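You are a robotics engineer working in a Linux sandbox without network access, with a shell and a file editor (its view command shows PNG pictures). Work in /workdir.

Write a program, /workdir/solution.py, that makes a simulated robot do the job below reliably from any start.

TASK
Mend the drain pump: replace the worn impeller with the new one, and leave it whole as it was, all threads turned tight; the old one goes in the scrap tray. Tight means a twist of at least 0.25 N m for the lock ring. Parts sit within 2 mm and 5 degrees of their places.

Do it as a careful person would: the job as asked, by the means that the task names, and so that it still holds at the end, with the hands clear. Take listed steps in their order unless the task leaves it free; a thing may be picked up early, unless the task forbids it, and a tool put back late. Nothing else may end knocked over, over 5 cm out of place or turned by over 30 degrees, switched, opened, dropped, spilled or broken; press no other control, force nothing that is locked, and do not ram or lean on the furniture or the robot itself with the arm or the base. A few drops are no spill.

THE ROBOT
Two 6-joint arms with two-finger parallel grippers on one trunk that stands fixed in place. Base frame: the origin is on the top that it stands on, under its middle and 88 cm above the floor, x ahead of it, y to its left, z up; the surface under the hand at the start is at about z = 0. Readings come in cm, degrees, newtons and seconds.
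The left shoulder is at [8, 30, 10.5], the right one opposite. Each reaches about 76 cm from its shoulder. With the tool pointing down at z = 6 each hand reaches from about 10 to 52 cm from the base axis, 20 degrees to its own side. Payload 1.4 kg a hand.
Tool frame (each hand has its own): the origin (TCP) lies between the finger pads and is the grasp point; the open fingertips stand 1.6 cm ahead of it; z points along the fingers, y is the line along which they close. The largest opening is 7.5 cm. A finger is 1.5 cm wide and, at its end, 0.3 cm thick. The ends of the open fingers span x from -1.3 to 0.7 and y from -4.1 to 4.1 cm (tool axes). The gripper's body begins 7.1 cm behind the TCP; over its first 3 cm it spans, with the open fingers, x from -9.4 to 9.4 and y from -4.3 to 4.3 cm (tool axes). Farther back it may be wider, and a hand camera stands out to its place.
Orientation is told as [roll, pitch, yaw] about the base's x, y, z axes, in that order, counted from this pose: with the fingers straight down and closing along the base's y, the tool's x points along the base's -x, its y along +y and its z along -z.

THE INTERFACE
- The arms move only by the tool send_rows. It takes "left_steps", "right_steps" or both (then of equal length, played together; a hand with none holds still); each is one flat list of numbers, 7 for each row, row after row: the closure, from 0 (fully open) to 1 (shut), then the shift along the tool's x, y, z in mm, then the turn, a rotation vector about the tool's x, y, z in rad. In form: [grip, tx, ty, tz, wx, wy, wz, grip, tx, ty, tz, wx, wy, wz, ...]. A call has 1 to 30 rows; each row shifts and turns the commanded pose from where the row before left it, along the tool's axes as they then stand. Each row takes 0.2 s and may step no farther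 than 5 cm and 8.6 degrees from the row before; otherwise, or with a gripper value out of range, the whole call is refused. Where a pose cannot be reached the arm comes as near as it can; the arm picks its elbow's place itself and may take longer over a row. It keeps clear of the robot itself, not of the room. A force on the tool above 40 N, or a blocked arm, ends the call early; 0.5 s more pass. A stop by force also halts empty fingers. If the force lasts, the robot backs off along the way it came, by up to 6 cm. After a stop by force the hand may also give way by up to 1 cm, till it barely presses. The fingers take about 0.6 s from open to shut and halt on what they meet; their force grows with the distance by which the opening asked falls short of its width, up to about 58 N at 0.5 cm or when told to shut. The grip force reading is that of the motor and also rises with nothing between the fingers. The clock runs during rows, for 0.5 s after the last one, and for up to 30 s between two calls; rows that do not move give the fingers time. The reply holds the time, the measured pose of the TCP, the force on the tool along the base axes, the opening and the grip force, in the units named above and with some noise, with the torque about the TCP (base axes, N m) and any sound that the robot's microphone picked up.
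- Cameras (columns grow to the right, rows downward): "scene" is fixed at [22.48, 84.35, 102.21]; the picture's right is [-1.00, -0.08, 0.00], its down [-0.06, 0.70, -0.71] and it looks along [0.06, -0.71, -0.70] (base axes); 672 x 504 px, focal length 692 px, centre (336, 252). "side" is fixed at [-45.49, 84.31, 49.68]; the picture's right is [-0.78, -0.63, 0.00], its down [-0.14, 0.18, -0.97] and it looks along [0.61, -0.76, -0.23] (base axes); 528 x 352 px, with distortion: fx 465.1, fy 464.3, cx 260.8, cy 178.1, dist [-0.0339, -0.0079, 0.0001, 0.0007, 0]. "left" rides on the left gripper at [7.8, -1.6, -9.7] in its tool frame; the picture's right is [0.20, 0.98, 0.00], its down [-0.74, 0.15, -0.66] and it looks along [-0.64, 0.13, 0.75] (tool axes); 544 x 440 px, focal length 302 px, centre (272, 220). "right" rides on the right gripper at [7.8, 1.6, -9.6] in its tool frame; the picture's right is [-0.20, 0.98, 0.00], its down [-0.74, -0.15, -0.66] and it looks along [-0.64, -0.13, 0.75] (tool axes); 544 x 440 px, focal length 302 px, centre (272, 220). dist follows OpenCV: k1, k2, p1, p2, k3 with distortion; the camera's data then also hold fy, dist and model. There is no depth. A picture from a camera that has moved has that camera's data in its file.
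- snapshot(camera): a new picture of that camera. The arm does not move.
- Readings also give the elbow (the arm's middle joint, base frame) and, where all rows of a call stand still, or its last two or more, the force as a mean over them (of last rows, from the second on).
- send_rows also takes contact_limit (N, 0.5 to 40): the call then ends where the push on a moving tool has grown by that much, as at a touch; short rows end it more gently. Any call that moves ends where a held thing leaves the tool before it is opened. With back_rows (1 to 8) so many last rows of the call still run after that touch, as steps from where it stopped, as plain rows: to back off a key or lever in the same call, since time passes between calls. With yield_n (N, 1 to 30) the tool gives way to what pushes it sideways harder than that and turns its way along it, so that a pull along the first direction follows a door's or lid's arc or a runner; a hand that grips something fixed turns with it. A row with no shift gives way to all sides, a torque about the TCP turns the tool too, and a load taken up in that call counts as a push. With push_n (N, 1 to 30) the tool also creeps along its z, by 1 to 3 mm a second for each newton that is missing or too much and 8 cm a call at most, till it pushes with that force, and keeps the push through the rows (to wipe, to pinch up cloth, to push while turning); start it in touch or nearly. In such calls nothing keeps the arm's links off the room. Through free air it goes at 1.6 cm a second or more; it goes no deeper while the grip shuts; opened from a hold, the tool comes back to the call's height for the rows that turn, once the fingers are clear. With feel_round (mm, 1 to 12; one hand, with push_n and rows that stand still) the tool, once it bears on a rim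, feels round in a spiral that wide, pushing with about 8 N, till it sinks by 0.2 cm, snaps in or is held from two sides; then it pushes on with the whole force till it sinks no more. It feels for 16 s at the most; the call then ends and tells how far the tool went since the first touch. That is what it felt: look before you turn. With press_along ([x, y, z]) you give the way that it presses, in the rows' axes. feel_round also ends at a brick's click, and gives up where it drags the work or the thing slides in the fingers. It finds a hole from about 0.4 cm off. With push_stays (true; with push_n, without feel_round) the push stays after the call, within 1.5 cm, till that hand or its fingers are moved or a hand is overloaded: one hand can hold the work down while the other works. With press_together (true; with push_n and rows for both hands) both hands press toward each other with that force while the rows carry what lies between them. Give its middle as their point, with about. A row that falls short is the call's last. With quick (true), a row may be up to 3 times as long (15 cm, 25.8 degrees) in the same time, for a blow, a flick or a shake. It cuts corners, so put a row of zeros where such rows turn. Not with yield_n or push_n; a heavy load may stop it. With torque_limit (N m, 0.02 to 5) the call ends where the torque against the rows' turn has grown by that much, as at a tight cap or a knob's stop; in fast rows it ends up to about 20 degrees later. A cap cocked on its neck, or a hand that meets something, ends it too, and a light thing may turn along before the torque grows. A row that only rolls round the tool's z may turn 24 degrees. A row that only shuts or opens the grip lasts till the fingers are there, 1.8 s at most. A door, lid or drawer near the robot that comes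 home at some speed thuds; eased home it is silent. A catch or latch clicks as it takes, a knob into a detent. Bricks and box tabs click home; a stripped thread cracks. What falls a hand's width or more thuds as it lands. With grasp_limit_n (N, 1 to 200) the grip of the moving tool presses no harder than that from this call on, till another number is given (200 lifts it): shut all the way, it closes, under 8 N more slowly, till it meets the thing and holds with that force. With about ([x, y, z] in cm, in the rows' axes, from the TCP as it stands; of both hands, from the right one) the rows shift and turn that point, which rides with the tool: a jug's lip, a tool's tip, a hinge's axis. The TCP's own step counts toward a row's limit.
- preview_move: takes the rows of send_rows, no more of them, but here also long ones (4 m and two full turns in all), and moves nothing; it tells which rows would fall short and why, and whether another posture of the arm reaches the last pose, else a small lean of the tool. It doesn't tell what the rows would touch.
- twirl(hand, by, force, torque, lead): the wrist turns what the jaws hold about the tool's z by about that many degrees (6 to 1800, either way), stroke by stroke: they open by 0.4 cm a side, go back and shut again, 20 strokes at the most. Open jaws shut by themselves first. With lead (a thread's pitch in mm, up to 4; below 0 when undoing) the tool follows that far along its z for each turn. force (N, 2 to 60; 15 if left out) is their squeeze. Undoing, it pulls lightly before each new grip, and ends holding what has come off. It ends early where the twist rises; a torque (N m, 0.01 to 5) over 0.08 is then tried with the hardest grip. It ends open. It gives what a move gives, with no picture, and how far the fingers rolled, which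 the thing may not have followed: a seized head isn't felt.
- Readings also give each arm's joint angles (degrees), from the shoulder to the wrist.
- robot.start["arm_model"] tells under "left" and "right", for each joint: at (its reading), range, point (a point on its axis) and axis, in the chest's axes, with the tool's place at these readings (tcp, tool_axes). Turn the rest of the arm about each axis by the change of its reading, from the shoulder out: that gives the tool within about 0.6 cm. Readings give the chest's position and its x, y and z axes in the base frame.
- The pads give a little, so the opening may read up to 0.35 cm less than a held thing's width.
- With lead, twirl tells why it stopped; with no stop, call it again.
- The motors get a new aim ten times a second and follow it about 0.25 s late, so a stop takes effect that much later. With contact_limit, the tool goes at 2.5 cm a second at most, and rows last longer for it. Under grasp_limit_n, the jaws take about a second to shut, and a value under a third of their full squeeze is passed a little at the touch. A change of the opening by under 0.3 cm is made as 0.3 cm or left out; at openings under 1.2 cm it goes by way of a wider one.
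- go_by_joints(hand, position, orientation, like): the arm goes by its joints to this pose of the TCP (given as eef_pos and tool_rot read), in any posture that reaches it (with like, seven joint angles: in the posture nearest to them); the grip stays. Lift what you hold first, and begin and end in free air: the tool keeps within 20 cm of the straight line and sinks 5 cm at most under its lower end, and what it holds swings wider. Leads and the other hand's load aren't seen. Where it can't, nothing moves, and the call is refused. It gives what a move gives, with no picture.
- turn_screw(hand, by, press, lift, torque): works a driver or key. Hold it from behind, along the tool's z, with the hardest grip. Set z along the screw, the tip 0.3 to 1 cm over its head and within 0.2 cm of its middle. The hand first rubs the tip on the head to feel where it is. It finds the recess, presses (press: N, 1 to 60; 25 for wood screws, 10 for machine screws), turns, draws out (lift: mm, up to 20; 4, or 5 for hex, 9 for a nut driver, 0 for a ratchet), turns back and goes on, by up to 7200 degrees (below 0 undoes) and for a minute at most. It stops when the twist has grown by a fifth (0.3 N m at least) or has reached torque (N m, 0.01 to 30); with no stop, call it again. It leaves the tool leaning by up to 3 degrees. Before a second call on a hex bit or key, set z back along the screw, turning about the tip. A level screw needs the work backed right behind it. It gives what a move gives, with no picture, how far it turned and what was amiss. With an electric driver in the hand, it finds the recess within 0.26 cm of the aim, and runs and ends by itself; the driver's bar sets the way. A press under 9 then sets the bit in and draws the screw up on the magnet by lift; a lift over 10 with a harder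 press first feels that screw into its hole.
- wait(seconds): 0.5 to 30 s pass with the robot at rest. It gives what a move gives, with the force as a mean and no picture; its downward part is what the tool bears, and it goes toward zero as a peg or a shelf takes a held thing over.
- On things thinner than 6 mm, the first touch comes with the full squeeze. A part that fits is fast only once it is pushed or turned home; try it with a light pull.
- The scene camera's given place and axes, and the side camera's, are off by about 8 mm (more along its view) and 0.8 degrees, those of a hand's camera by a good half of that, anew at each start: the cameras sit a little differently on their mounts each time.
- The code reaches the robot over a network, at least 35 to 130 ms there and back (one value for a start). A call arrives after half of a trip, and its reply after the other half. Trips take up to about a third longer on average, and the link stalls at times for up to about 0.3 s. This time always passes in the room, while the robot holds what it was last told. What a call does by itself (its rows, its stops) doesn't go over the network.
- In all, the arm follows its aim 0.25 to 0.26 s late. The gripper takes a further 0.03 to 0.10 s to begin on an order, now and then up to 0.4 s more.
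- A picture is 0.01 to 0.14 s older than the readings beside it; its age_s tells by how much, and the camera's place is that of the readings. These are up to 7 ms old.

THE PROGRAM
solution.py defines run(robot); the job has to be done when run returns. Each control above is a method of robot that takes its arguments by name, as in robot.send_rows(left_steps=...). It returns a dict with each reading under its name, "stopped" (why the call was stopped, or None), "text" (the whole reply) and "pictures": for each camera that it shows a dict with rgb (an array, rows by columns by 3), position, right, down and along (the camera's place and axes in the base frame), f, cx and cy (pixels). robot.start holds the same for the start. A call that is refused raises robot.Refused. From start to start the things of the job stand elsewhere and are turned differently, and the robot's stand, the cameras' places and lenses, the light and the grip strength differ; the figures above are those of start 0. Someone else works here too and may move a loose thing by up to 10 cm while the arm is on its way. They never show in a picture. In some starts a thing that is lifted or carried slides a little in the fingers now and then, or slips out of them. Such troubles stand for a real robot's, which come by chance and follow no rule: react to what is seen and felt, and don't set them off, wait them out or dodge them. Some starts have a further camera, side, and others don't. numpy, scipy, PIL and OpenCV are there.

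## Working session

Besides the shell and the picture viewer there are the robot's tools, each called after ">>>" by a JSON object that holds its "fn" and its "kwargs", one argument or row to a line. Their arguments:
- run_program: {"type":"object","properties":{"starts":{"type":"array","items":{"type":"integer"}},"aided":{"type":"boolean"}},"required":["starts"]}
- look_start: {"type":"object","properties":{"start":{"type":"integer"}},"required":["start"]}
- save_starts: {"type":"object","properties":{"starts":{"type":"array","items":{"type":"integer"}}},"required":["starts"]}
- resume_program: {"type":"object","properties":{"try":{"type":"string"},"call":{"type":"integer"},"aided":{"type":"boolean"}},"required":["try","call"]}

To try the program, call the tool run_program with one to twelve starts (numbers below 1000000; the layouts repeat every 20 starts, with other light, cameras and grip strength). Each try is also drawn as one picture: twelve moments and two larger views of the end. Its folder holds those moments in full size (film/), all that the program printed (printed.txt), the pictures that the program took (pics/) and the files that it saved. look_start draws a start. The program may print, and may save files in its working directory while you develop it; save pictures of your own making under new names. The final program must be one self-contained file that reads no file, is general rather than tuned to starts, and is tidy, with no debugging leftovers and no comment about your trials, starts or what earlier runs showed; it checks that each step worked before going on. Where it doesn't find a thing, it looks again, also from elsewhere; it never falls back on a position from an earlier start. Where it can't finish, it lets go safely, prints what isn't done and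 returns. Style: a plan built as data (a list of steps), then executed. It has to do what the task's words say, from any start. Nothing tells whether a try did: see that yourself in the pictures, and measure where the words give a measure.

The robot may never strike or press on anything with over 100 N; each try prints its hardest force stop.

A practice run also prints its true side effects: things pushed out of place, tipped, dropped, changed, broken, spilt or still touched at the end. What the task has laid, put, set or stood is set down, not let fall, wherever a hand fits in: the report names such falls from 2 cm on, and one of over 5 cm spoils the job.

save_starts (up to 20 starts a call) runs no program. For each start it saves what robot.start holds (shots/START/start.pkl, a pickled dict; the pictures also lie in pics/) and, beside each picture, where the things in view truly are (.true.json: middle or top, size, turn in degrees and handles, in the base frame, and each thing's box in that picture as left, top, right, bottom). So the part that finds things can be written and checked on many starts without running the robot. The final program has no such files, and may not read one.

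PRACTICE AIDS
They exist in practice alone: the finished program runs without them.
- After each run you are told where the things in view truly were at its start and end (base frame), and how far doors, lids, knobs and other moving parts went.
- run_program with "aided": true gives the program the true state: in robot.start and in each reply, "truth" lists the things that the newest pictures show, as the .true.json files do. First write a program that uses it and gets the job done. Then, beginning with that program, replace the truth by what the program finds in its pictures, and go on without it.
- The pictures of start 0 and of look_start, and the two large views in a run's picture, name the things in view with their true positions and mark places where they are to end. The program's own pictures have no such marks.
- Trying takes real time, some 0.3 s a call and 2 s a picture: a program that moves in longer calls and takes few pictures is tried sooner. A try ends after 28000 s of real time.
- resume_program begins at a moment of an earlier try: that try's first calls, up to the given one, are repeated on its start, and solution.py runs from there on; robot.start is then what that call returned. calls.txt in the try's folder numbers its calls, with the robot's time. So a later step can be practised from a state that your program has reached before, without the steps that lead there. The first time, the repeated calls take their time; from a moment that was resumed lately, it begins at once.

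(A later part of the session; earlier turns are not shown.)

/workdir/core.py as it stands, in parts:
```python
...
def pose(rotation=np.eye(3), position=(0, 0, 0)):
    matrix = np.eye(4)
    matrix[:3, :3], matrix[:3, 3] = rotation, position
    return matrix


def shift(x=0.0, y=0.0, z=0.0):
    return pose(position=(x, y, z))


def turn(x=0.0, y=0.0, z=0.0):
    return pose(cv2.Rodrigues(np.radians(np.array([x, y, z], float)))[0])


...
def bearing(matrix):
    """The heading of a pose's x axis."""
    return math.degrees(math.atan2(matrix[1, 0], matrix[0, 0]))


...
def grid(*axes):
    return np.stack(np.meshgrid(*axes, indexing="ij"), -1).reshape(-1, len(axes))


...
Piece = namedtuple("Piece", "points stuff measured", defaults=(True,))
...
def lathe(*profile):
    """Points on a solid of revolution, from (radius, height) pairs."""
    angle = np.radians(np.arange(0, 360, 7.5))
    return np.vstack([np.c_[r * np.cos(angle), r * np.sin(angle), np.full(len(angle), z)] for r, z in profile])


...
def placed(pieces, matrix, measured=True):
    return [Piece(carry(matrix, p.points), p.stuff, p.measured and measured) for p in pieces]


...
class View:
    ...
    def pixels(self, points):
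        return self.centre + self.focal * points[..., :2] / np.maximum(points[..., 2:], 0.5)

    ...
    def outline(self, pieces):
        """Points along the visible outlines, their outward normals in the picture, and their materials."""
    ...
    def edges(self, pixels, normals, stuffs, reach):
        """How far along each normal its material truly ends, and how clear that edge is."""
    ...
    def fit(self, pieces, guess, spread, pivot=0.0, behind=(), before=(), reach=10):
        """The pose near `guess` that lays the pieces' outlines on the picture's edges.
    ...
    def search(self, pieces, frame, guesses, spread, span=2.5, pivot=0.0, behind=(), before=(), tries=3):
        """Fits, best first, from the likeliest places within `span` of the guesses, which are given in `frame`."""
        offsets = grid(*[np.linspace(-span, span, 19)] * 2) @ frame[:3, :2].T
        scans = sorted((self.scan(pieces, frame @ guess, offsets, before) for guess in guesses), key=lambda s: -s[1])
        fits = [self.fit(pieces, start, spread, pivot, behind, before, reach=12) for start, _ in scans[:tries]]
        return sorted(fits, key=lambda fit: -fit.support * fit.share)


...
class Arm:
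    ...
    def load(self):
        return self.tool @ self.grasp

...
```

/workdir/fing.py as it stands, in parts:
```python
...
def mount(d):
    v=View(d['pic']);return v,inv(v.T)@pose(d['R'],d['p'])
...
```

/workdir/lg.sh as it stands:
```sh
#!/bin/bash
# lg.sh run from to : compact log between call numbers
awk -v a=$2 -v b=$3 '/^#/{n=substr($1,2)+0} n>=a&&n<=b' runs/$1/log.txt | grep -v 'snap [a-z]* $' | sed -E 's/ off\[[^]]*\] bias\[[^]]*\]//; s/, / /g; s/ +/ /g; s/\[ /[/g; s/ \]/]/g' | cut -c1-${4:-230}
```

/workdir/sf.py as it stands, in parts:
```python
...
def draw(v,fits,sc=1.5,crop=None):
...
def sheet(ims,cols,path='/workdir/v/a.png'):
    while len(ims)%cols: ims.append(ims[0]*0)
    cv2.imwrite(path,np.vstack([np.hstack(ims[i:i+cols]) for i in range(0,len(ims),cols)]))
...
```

View /workdir/v/b.png

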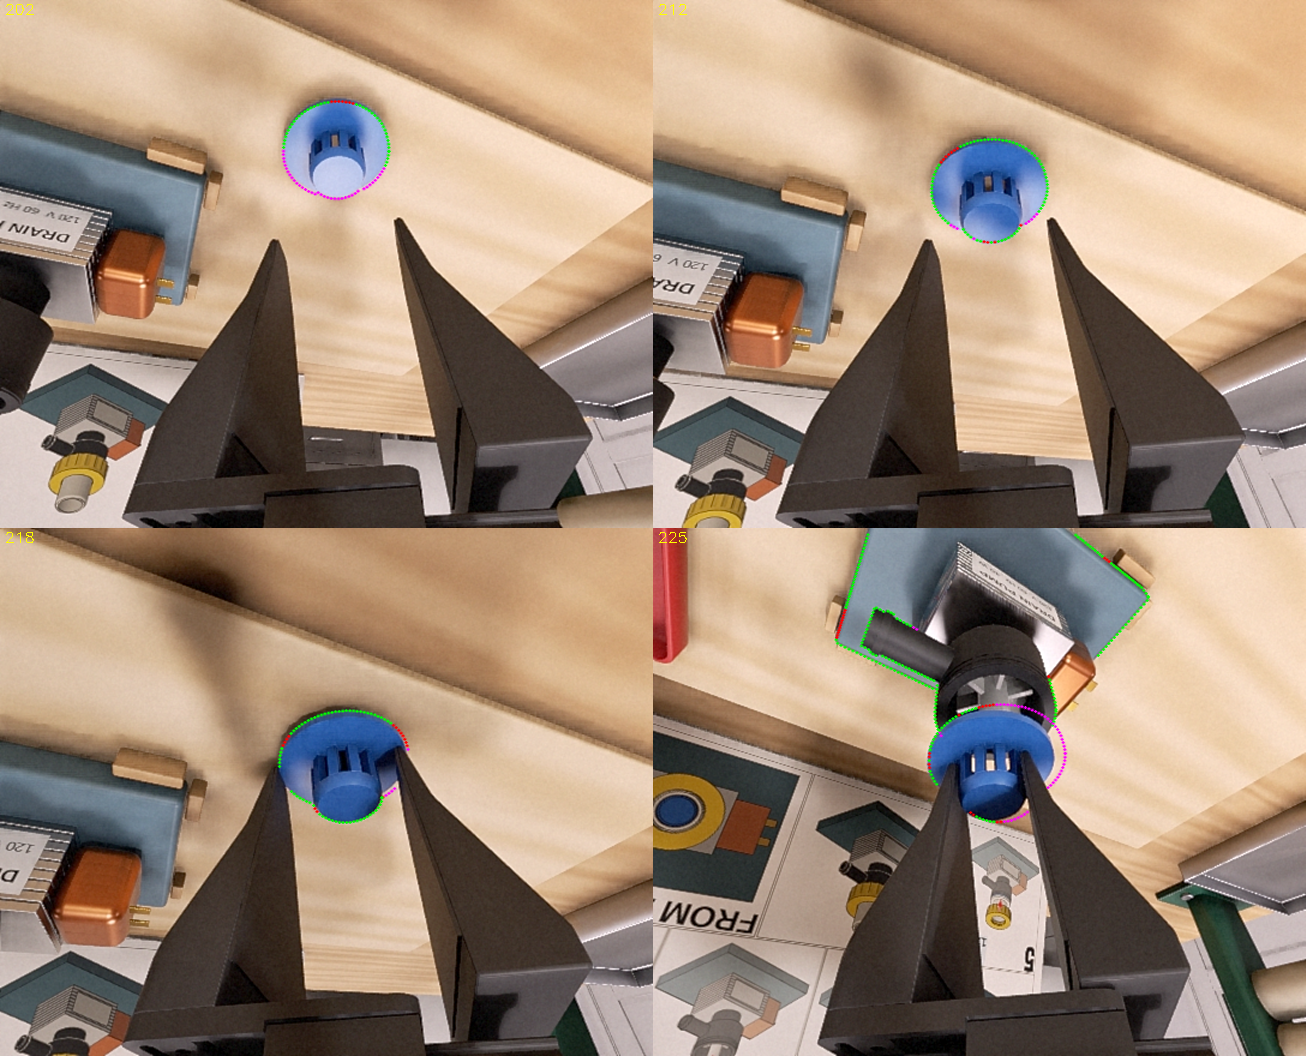

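View /workdir/v/a.png

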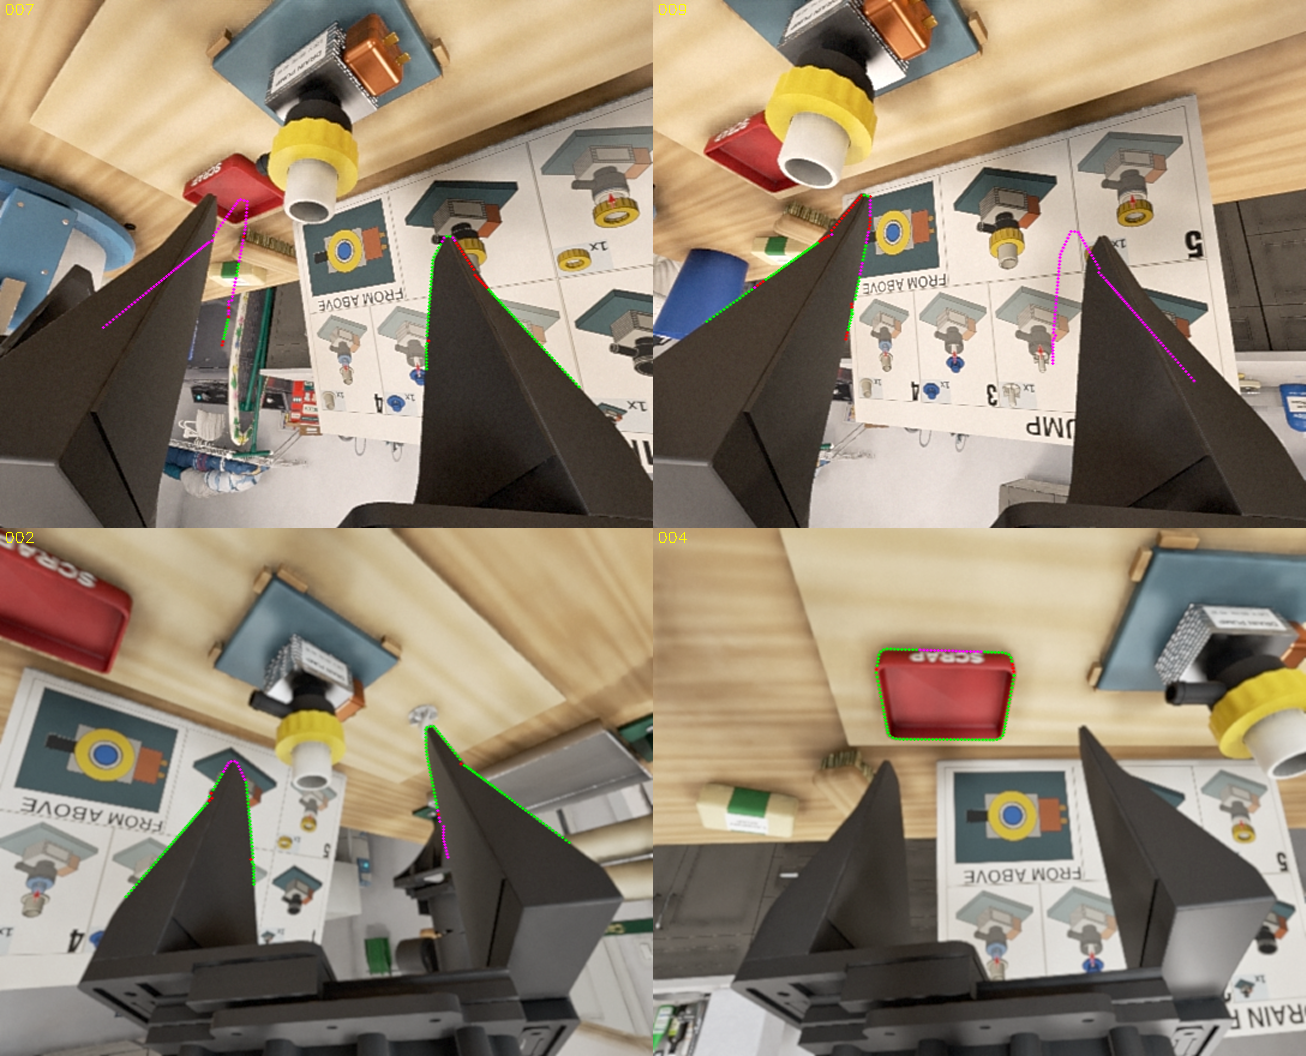

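```bash
cd /workdir && cat > shares.py <<'E'
import re,glob,sys,numpy as np
for f in sorted(sum([glob.glob(f'runs/{r}*/log.txt') for r in sys.argv[1:]],[])):
    d={};step=0
    for l in open(f):
        if l.startswith('=='): step=int(l.split()[1])
        m=re.search(r'(sight_\w+|scrap_share) (.*)',l)
        if not m: continue
        if m.group(1)=='scrap_share': d.setdefault('scr',[]).append(float(m.group(2)));continue
        s=re.search(r'sh([0-9.]+)',l)
        if not s or 'None' in l or 'False' in l: continue
        k=m.group(1)[6:]
        if k=='load': k='L'+'RCTWNTCR'[min(step,12)-5]
        elif k=='loose': k='o'+{'lo':'R','in':'C','co':'T','wo':'W','ne':'N'}[m.group(2)[:2]]
        d.setdefault(k,[]).append(float(s.group(1)))
    print(f[5:-8].replace('_start','/'),' '.join(f"{k}:{min(d[k])*100:.0f}/{np.median(d[k])*100:.0f}" if k in d else f'{k}:--/--' for k in 'pump tray LR LC LT LW LN oR oC oT oW oN'.split()),d.get('scr',''))
E
python3 shares.py 029 030
```

```text
029/20 pump:54/84 tray:80/87 LR:81/86 LC:53/55 LT:85/91 LW:81/86 LN:84/84 oR:93/94 oC:81/81 oT:95/95 oW:75/75 oN:66/72 
029/22 pump:32/82 tray:77/86 LR:76/85 LC:56/58 LT:78/82 LW:86/88 LN:68/80 oR:87/90 oC:73/85 oT:82/86 oW:78/78 oN:67/75 
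029/24 pump:22/81 tray:79/86 LR:81/87 LC:53/57 LT:60/77 LW:83/84 LN:77/80 oR:82/93 oC:86/89 oT:82/87 oW:56/56 oN:69/79 
029/25 pump:71/84 tray:82/88 LR:85/88 LC:60/62 LT:77/81 LW:79/79 LN:84/84 oR:87/90 oC:72/83 oT:74/78 oW:73/73 oN:78/80 
029/26 pump:18/85 tray:79/85 LR:68/81 LC:60/62 LT:70/80 LW:79/87 LN:72/75 oR:82/90 oC:82/85 oT:76/86 oW:68/68 oN:55/71 
029/27 pump:21/88 tray:76/81 LR:68/81 LC:56/61 LT:78/82 LW:83/85 LN:74/83 oR:85/90 oC:84/86 oT:81/89 oW:95/95 oN:74/75 
029/28 pump:15/85 tray:77/82 LR:75/77 LC:56/59 LT:79/82 LW:85/85 LN:79/80 oR:79/84 oC:83/87 oT:82/90 oW:80/80 oN:65/75 
029/30 pump:67/84 tray:74/82 LR:61/81 LC:51/59 LT:61/82 LW:81/86 LN:78/80 oR:74/90 oC:82/91 oT:84/92 oW:73/73 oN:58/63 
029/31 pump:14/86 tray:79/82 LR:69/76 LC:57/60 LT:68/80 LW:77/78 LN:86/88 oR:73/82 oC:73/80 oT:52/72 oW:72/72 oN:67/85 
029/32 pump:69/86 tray:75/81 LR:64/68 LC:56/64 LT:70/80 LW:89/90 LN:76/78 oR:80/88 oC:82/91 oT:64/81 oW:84/84 oN:68/73 
029/34 pump:70/85 tray:80/90 LR:79/84 LC:56/60 LT:55/62 LW:86/88 LN:78/83 oR:92/93 oC:84/89 oT:77/83 oW:76/76 oN:72/78 
029/37 pump:68/84 tray:79/85 LR:80/82 LC:55/58 LT:70/85 LW:75/78 LN:73/84 oR:85/89 oC:59/69 oT:78/82 oW:78/78 oN:81/84 
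030/20 pump:58/84 tray:81/87 LR:76/85 LC:55/57 LT:78/85 LW:83/86 LN:73/79 oR:90/92 oC:60/70 oT:85/93 oW:81/81 oN:65/73 [0.009, 0.105]
030/21 pump:64/82 tray:78/88 LR:59/80 LC:64/66 LT:75/81 LW:60/63 LN:46/74 oR:86/90 oC:85/88 oT:78/90 oW:75/75 oN:63/72 [0.002, 0.094]
030/23 pump:16/86 tray:78/86 LR:77/82 LC:57/58 LT:80/84 LW:91/92 LN:68/84 oR:75/88 oC:82/88 oT:83/88 oW:81/81 oN:73/78 [0.004, 0.096]
030/31 pump:57/84 tray:77/83 LR:61/81 LC:56/64 LT:67/82 LW:84/85 LN:88/92 oR:88/91 oC:72/78 oT:75/78 oW:64/64 oN:66/80 [0.006, 0.082]
030/33 pump:15/84 tray:79/84 LR:68/84 LC:57/62 LT:80/84 LW:81/84 LN:75/76 oR:85/91 oC:61/77 oT:84/88 oW:87/87 oN:71/75 [0.005, 0.094]
030/35 pump:11/86 tray:80/88 LR:75/82 LC:59/64 LT:83/84 LW:80/80 LN:76/82 oR:86/91 oC:66/74 oT:71/85 oW:79/79 oN:68/72 [0.008, 0.072]
030/36 pump:11/89 tray:77/86 LR:62/74 LC:51/65 LT:26/33 LW:88/88 LN:78/82 oR:51/66 oC:54/75 oT:50/76 oW:78/78 oN:59/67 [0.008]
030/38 pump:--/-- tray:81/81 LR:--/-- LC:--/-- LT:--/-- LW:--/-- LN:--/-- oR:--/-- oC:--/-- oT:--/-- oW:--/-- oN:--/-- 
030/39 pump:23/84 tray:78/82 LR:75/84 LC:57/62 LT:65/78 LW:79/82 LN:76/84 oR:86/92 oC:61/77 oT:80/86 oW:65/65 oN:66/78 [0.0, 0.095]
030/46 pump:20/86 tray:78/85 LR:74/82 LC:46/60 LT:75/82 LW:78/84 LN:66/69 oR:86/90 oC:59/62 oT:88/98 oW:90/90 oN:62/67 [0.005, 0.113]
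030/48 pump:15/84 tray:79/85 LR:80/83 LC:57/57 LT:66/79 LW:81/84 LN:78/82 oR:82/87 oC:83/86 oT:77/97 oW:81/81 oN:78/82 [0.007, 0.101]
```

```bash
cd /workdir && ./lg.sh 030_start21 180 196 230 | grep -v -E 'File|\^|snap (left|right)$'; grep sight_pump runs/030_start21/log.txt | sed -n '1p' ; grep -A1 '^#185' runs/030_start21/log.txt | cut -c1-200
```

```text
#180 t282 l pick_up/close_on/go n3 p[33.81 8.64 4.9] F[-1.5 2.2 -0.5] T[0.0 0.06 0.04] g3.92/0.0 
 sight_loose new impeller [33.29 10.59 1.92] ax[-1.3 -3.4] sup71 sh0.74
#182 t282 l pick_up/close_on/relax n1 p[33.81 8.66 4.92] F[0.1 -0.8 0.2] T[0.0 0.0 0.01] g3.92/0.0 
#183 t285 l grip n3 p[33.81 8.64 4.92] F[0.4 0.2 -0.2] T[0.03 0.0 -0.03] g1.19/31.1 N[34.3 9.4 2.7]y-76t0 
#184 t286 l pick_up/bring/go n2 p[33.89 8.62 5.58] F[-0.2 0.9 -1.8] T[-0.06 0.02 -0.03] g1.19/30.1 N[34.3 9.4 3.3]y-76t1 
#185 t290 l lower_onto_pump/travel/go n20 p[32.15 -9.92 16.32] F[-2.4 3.9 -2.0] T[-0.02 0.02 0.08] g1.19/29.9 N[32.7 -9.4 13.8]y-128t1 
 sight_pump sup97 sh0.72 tcp[0.5 0.85 16.1]
 sight_load sup32 sh0.48 grasp[0.43 0.2 4.17] pitch-0.6 at[1.27 0.02 12.06] ax[-11. 17.1]
!! a pose is out of the left arm's reach
#187 t296 l carry_over/travel/go n13 p[28.68 3.82 8.73] F[1.4 -1.8 0.5] T[0.04 0.05 0.0] g1.19/30.2 N[28.6 4.6 6.7]y-120t20 
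#188 snap left N[28.5 4.6 6.7]y-120t20
 sight_load sup33 sh0.46 grasp[0.57 0.14 3.81] pitch-3.0 at[-3.52 14.98 5.5] ax[1.9 -2.]
 sight_loose lock ring None sup0 sh0.00
 sight_loose inlet cover None sup13 sh0.41
 sight_loose coin trap [22.68 3.47 1.15] ax[0.4 -2.] sup94 sh0.90
 sight_loose worn impeller None sup11 sh0.16
 sight_tray False [38.76 -28.28 0.54] ax[0.8 0.4] sup10 sh0.13
#189 t298 l set_down/bring/go n8 p[28.53 4.07 5.11] F[0.3 -2.3 7.7] T[0.14 -0.11 -0.04] g1.19/30.6 N[28.4 4.9 3.1]y-119t18 
#190 t300 l set_down/bring/go n5 p[28.49 4.07 5.16] F[1.8 -2.5 5.1] T[0.05 -0.01 0.04] g1.19/31.2 N[28.4 5.0 3.1]y-119t17 
!! the new impeller does not come down to its place
#191 t305 l carry_over/travel/go n12 p[29.76 2.85 8.69] F[0.8 -2.3 0.8] T[0.02 0.05 0.01] g1.19/29.9 N[29.7 3.6 6.5]y-119t17 
 sight_load sup46 sh0.69 grasp[0.93 0. 3.57] pitch-19.8 at[-2.67 14.07 5.55] ax[12. -11.3]
 sight_loose lock ring None sup3 sh0.06
 sight_loose inlet cover None sup18 sh0.13
 sight_loose coin trap [22.66 3.31 1.06] ax[0.6 -0.8] sup60 sh0.86
 sight_loose worn impeller None sup18 sh0.27
 sight_tray False [38.76 -28.28 0.54] ax[0.8 0.4] sup18 sh0.22
#193 t308 l set_down/bring/go n10 p[29.16 3.59 5.17] F[0.8 0.1 1.8] T[0.03 0.04 -0.06] g1.19/30.8 N[29.6 4.2 2.9]y-118t0 
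#194 t309 l set_down/bring/go n5 p[29.21 3.7 4.95] F[-1.3 1.3 4.7] T[0.02 0.14 -0.03] g1.19/30.5 N[29.6 4.3 2.7]y-118t1 
#195 t311 l set_down/bring/go n5 p[29.12 3.63 4.92] F[-1.7 0.5 7.5] T[0.02 0.13 -0.03] g1.19/30.0 N[29.6 4.3 2.7]y-119t1 
#196 t312 l set_down/let_go/relax n1 p[29.16 3.68 4.99] F[-0.5 0.1 0.1] T[0.04 0.0 0.01] g1.19/30.0 
       sight_pump sup143 sh0.64 off[ 0.57 -0.42  0.93] bias[5.85 2.51 2.28] tcp[-6.52 11.   22.54]
#185 t290 l lower_onto_pump/travel/go n20 p[32.15, -9.92, 16.32] F[-2.4, 3.9, -2.0] T[-0.02, 0.02, 0.08] g1.19/29.9 N[32.7, -9.4, 13.8]y-128t1 
#186 snap left 
```

```bash
cd /workdir && grep -n -B2 'sight_load' runs/030_start46/log.txt | grep -E 'snap|sight_load' | paste - - | cut -c1-150 | sed -n '3,4p;17,22p'; python3 sf.py 030_start21 186 186:1 --crop 120,0,460,300 --sc 1.6 --cols 2 && cp v/a.png v/b.png
```

```text
149-#107 snap right W[32.0, -10.0, 10.3]y-90t0	150:       sight_load sup72 sh0.58 grasp[ 0.37 -0.03  2.99] pitch-10.1 at[-0.04 -0.   14.38] ax[-0.1 -0
152-#109 snap right 	153:       sight_load sup69 sh0.57 grasp[ 0.34 -0.02  3.02] pitch-10.0 at[-9.53 11.9   5.28] ax[0.2 0.5]
325-#217 snap right 	327:       sight_load sup63 sh0.83 grasp[ 0.22 -0.    2.76] pitch-9.4 at[-0.15  0.1  11.43] ax[0.4 0.2]
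329-#219 snap right 	331:       sight_load sup62 sh0.82 grasp[ 0.23 -0.    2.76] pitch-9.4 at[-0.22  0.06 11.02] ax[0.6 0.4]
333-#221 snap right 	335:       sight_load sup61 sh0.80 grasp[ 0.23 -0.    2.75] pitch-9.5 at[-0.15  0.07 11.08] ax[0.4 0.3]
337-#223 snap right 	339:       sight_load sup61 sh0.81 grasp[ 0.24 -0.    2.75] pitch-9.6 at[-0.15  0.07 11.09] ax[0.5 0.4]
341-#225 snap right 	343:       sight_load sup61 sh0.80 grasp[ 0.24 -0.    2.75] pitch-9.6 at[-0.11  0.1  11.09] ax[0.4 0.3]
377-#248 snap right 	379:       sight_load sup56 sh0.46 grasp[ 0.49 -0.06  3.11] pitch-11.1 at[ 0.08 -0.05 14.76] ax[ 1.3 -0.2]
186 [('plate', 97, 0.72), ('white', 32, 0.48)]
186 [('white', 18, 0.27)]
```

View /workdir/v/b.png

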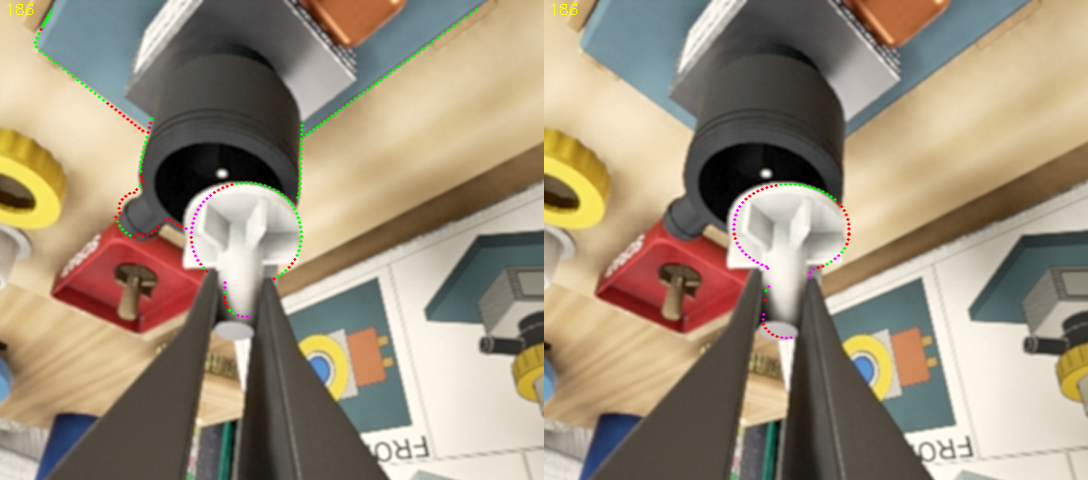

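```bash
cd /workdir && python3 sf.py 030_start46 107 109 248 030_start36 109 --crop 100,0,440,330 --sc 1.5 --cols 2
```

```text
107 [('white', 72, 0.58)]
109 [('white', 69, 0.57), ('yellow', 0, 0.0), ('red', 19, 0.11)]
248 [('plate', 156, 0.88), ('white', 56, 0.46)]Traceback (most recent call last):
  File "/workdir/sf.py", line 28, in <module>
    n,*i=s.split(':');v,d=load(run,n);F=d['fits']
                          ~~~~^^^^^^^
  File "/workdir/sf.py", line 6, in load
    d=pickle.load(open(f'/workdir/runs/{run}/fits/{int(n):03d}.pkl','rb'))
                  ~~~~^^^^^^^^^^^^^^^^^^^^^^^^^^^^^^^^^^^^^^^^^^^^^^^^^^^
FileNotFoundError: [Errno 2] No such file or directory: '/workdir/runs/030_start36/fits/109.pkl'
```

View /workdir/v/a.png

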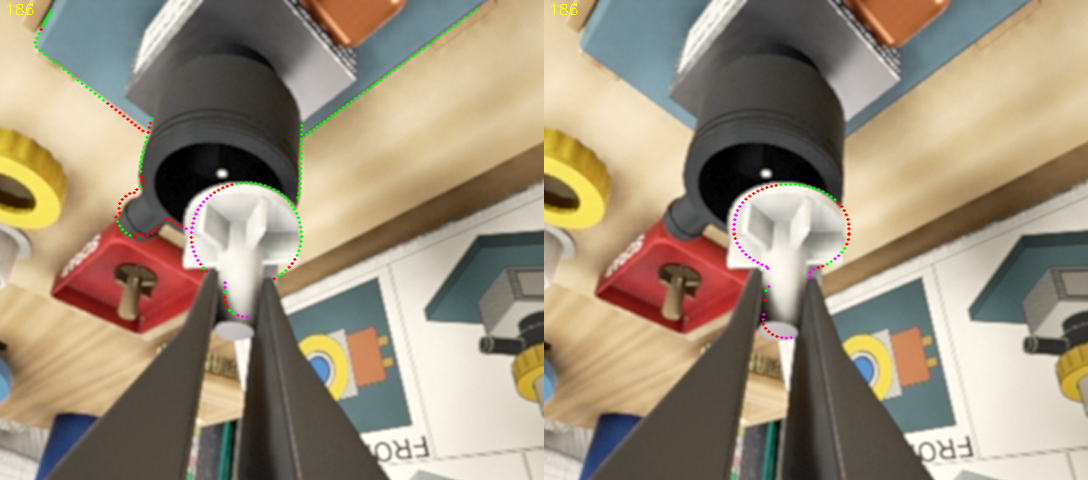

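```bash
cd /workdir && python3 sf.py 030_start46 107 109 248 --crop 100,0,440,330 --sc 1.5 --cols 3
```

```text
107 [('white', 72, 0.58)]
109 [('white', 69, 0.57), ('yellow', 0, 0.0), ('red', 19, 0.11)]
248 [('plate', 156, 0.88), ('white', 56, 0.46)]
```

View /workdir/v/a.png

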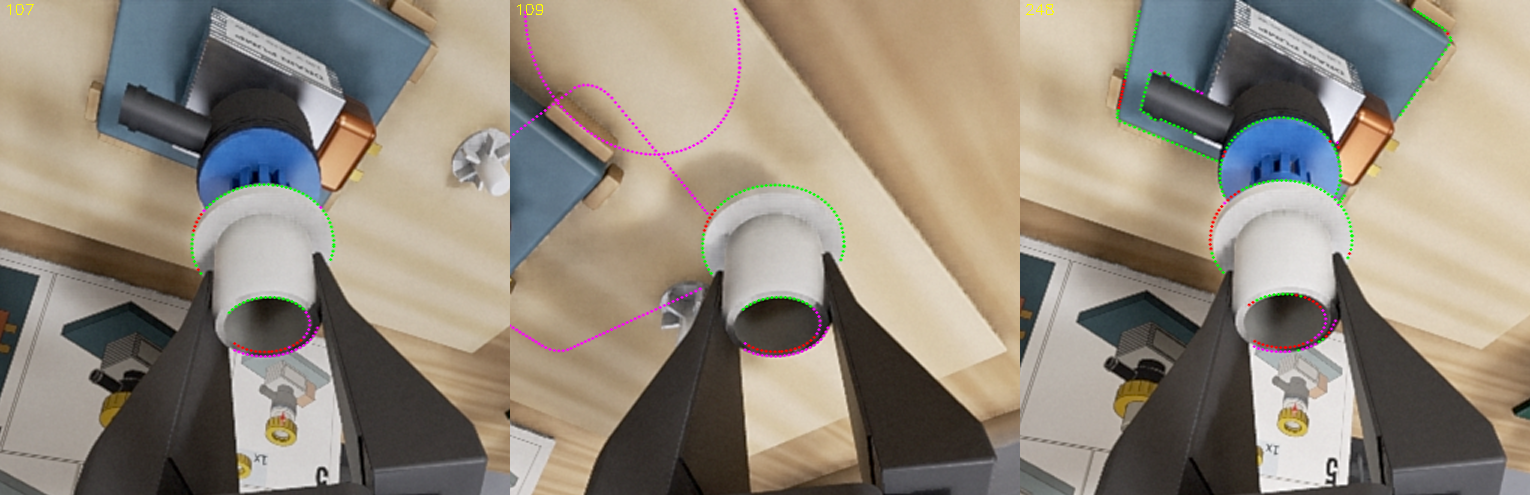

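```bash
cd /workdir && python3 - <<'E'
import json,glob
d=json.load(open(glob.glob('shots/0/pics/*scene.true.json')[0] if glob.glob('shots/0/pics/*scene.true.json') else glob.glob('shots/0/**/*scene*.true.json',recursive=True)[0]))
L=d if isinstance(d,list) else d.get('things',d)
for t in L:
    if any(k in t['name'] for k in('cover','trap','impeller','ring ','lock')): print({k:t[k] for k in t if k in('name','size','centre','middle')})
E
cat > ds2.py <<'E'
import glob,pickle,numpy as np,core as c,sf,re
np.set_printoptions(precision=2,suppress=True,linewidth=220)
def kind(f):
    p=f[0];s=p[0].stuff;sp=list(f[2])
    n={'white':'C' if len(p)==3 and p[2].stuff=='bore' else 'N','brown':'W','blue':'T','yellow':'R' if len(p)==1 else 'top','plate':'P','red':'S','dark':'F'}[s]
    if n in 'CNWTR': n+={0.03:'h',0.07:'s',1:'o'}[sp[1]]
    return n
def index(runs):
    out=[]
    for run in runs:
        for p in sorted(glob.glob(f'/workdir/runs/{run}/fits/*.pkl')):
            d=pickle.load(open(p,'rb'));g={}
            for i,f in enumerate(d['fits']): g.setdefault(kind(f),[]).append((f[-1].support*f[-1].share,i,f[-1].share))
            for k,v in g.items(): b=max(v);out.append((run,d['n'],k,b[1],b[2]))
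    return out
if __name__=='__main__':
    import sys
    runs=sorted(r.split('/')[-1] for a in sys.argv[1:] for r in glob.glob(f'/workdir/runs/{a}*'))
    I=index(runs);pickle.dump(I,open('index.pkl','wb'));print(len(I))
E
python3 ds2.py 029 030; df -h /workdir | tail -1
```

```text
{'name': 'inlet cover', 'centre': [32.0, -10.0, 13.0], 'size': [4.7, 4.7, 3.6]}
{'name': 'new impeller', 'centre': [31.5, 12.6, 2.7], 'size': [3.4, 3.4, 3.5]}
{'name': 'lock ring', 'centre': [32.0, -10.0, 11.0], 'size': [5.9, 5.9, 2.0]}
3517
/dev/vda        252G  5.2G   76G   7% /
```

```bash
cd /workdir && cat > t14.py <<'E'
from ds2 import *
import random
from core import Piece,lathe
I=pickle.load(open('index.pkl','rb'));random.seed(1)
sel=[]
for k,n in(('Ch',26),('Co',20),('Cs',8)):
    sel+=random.sample([i for i in I if i[2]==k and i[4]>0.5],n)
D=[]
for run,n,k,i,sh in sel:
    v,d=sf.load(run,n);D.append((k,v,d['fits'][i]))
def model(t):
    Rf,tf,Rt,zc,Ru,H,Rb=t
    return [Piece(lathe((Rf,0),(Rf,tf)),'white'),Piece(lathe((Rt,tf),(Rt,zc),(Ru,H)),'white'),Piece(lathe((Rb,H)),'bore')]
def ev(t):
    r={}
    for k,v,(pieces,guess,spread,pivot,behind,before,reach,f) in D:
        sp=[0.4,0.05,0.4,1,2,.01] if k=='Ch' else spread
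        g=v.fit(model(t),f.pose,sp,pivot,behind,before,reach=6)
        P,N,S=v.outline([*behind,*c.placed(model(t),g.pose),*before]);m,tr=v.edges(v.pixels(P),N,S,4)
        r.setdefault(k,[]).append((g.share,np.mean(tr/(1+(m/0.8)**2))))
    return np.mean([x[1] for v in r.values() for x in v]),{k:np.mean(v,0).round(3).tolist() for k,v in r.items()}
t=np.array([2.4,.3,1.64,3.3,1.5,3.6,1.26]);best,r=ev(t);print(best,r)
for step in(0.08,0.04,0.04,0.02):
    for j in (2,4,6,3,1,0):
        for s in(1,-1):
            ok=False
            while True:
                u=t.copy();u[j]+=s*step*(2 if j in(1,3) else 1);b,r=ev(u)
                if b>best+1e-4: t,best,ok=u,b,True;rr=r
                else: break
            if ok: break
    print(t,best,rr,flush=True)
E
time python3 t14.py
```

```text
0.6641477077109291 {'Ch': [0.613, 0.563], 'Co': [0.853, 0.721], 'Cs': [0.938, 0.852]}
[2.32 0.14 1.64 2.66 1.26 3.6  1.26] 0.7046089898080511 {'Ch': [0.821, 0.743], 'Co': [0.738, 0.64], 'Cs': [0.804, 0.74]}
[2.32 0.3  1.64 2.66 1.3  3.6  1.26] 0.7199974563722343 {'Ch': [0.829, 0.753], 'Co': [0.766, 0.656], 'Cs': [0.842, 0.774]}
[2.32 0.3  1.64 2.58 1.26 3.6  1.26] 0.7208368567081459 {'Ch': [0.827, 0.751], 'Co': [0.771, 0.66], 'Cs': [0.844, 0.774]}
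[2.3  0.3  1.64 2.54 1.26 3.6  1.28] 0.7214538287619919 {'Ch': [0.849, 0.786], 'Co': [0.725, 0.64], 'Cs': [0.808, 0.717]}
real	0m37.746s
user	0m37.312s
sys	0m0.205s
```

```bash
cd /workdir && cat > t15.py <<'E'
from ds2 import *
import random
from core import Piece,lathe
I=pickle.load(open('index.pkl','rb'));random.seed(2)
ims=[]
for run,n,k,i,sh in random.sample([i for i in I if i[2]=='Ch'],8):
    v,d=sf.load(run,n);pieces,guess,spread,pivot,behind,before,reach,f=d['fits'][i]
    g0=c.inv(d['mount'])@f.pose;res=[]
    ray=f.pose[:3,3]/c.norm(f.pose[:3,3])
    for dd in(-.6,0,.6,1.2):
        for p in(-8,0,8):
            g=v.fit(pieces,c.shift(*ray*dd)@f.pose@c.shift(z=1)@c.turn(y=p)@c.shift(z=-1),[.5,.2,.5,3,5,.01],pivot,behind,before,reach=5);res.append(g)
    g=max(res,key=lambda g:g.support*g.share);g1=c.inv(d['mount'])@g.pose
    pit=lambda g:np.degrees(np.arcsin(g[:2,2])).round(1)
    print(run,n,round(f.share,2),g0[:3,3],pit(g0),'->',round(g.share,2),g1[:3,3],pit(g1),d['gap'],d['truth'].get('C'))
    ims.append(sf.draw(v,[(pieces,guess,spread,pivot,behind,before,reach,g)],2,(170,90,370,290)))
sf.sheet(ims,4)
E
python3 t15.py
```

```text
029_start24 232 0.63 [0.56 0.01 3.39] [-11.1  -0. ] -> 0.62 [ 0.56 -0.01  3.42] [-11.3   0. ] 3.08 ((32.1, -5.2, 16.2), -122.0, 1)
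029_start25 241 0.62 [ 0.38 -0.04  2.51] [-8.9  1.1] -> 0.63 [ 0.38 -0.04  2.5 ] [-8.8  1.2] 3.08 ((32.1, -5.0, 14.9), -91.0, 2)
029_start25 237 0.62 [ 0.36 -0.02  2.52] [-8.8  0.8] -> 0.63 [ 0.37 -0.04  2.5 ] [-8.7  1.1] 3.08 ((31.8, -4.9, 15.7), -90.0, 2)
030_start20 249 0.59 [0.36 0.05 2.59] [-7.8 -0.3] -> 0.67 [ 0.18 -0.03  3.25] [-12.2  -0.1] 3.09 ((32.3, -10.0, 14.8), -90.0, 2)
029_start27 275 0.61 [ 0.54 -0.03  2.57] [-8.9  0.9] -> 0.63 [ 0.54 -0.03  2.57] [-8.8  0.9] 3.07 ((32.2, -4.8, 14.5), -89.0, 2)
029_start34 257 0.6 [0.38 0.05 2.58] [-7.2 -0.2] -> 0.64 [ 0.28 -0.03  2.94] [-9.9  0. ] 3.07 ((32.1, -5.0, 15.0), -90.0, 2)
029_start32 112 0.7 [0.41 0.01 2.71] [-8.9 -0.2] -> 0.71 [ 0.4  -0.01  2.74] [-9.1 -0.1] 3.07 ((30.2, -29.3, 7.0), -134.0, 2)
030_start46 256 0.62 [ 0.6  -0.01  3.44] [-10.7  -0.2] -> 0.63 [ 0.72 -0.03  3.02] [-8.4  0.8] 3.07 ((31.6, -9.9, 14.9), -96.0, 1)
```

View /workdir/v/a.png

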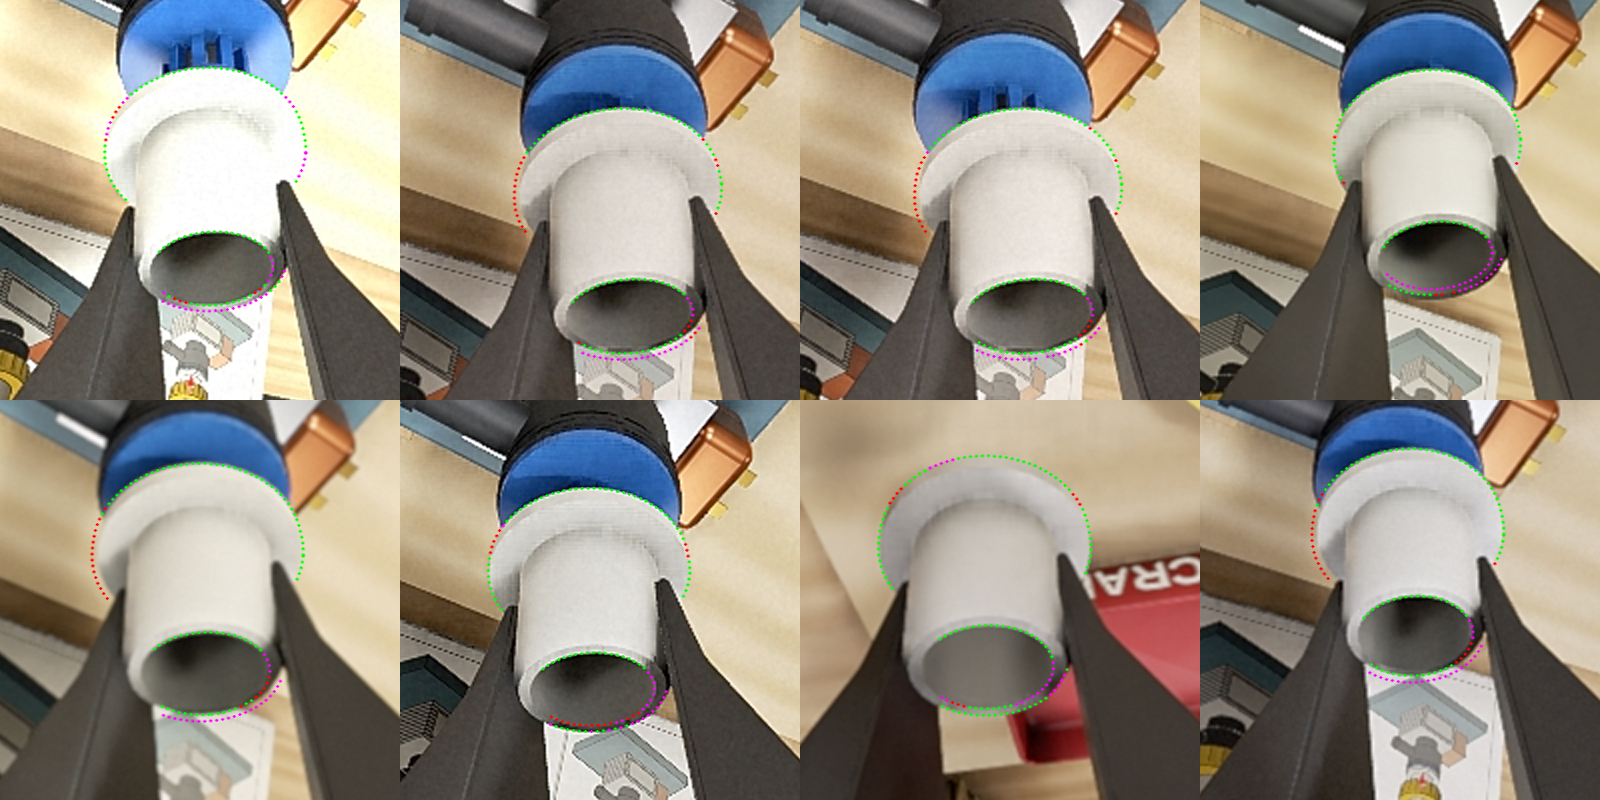

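```bash
cd /workdir && python3 - <<'E'
s=open('t14.py').read()
s=s.replace("        sp=[0.4,0.05,0.4,1,2,.01] if k=='Ch' else spread\n","""        sp=[0.4,0.05,0.4,1,2,.01] if k=='Ch' else spread
        if k=='Ch': before=c.placed([Piece(c.grid((0.1,2.2),(-2,2),(3.3,3.6)),'dark',False)],f.pose@c.turn(z=c.bearing(c.inv(f.pose)@v.mount@c.DOWN)))+before
""").replace("v,d=sf.load(run,n);D","v,d=sf.load(run,n);v.mount=d['mount'];D").replace("reach=6)","reach=8)")
s=s.replace("r.setdefault(k,[]).append((g.share,","r.setdefault(k,[]).append((g.share,").replace("np.mean(tr/(1+(m/0.8)**2))))","np.mean(tr/(1+(m/0.8)**2)),(c.inv(v.mount)@g.pose)[2,3]))")
open('t14.py','w').write(s)
E
time python3 t14.py
```

```text
0.7833855924941303 {'Ch': [0.897, 0.81, 2.843], 'Co': [0.852, 0.721, 5.328], 'Cs': [0.937, 0.852, 6.799]}Traceback (most recent call last):
  File "/workdir/t14.py", line 33, in <module>
    print(t,best,rr,flush=True)
                 ^^
NameError: name 'rr' is not defined. Did you mean: 're'?

real	0m9.112s
user	0m8.830s
sys	0m0.127s
```

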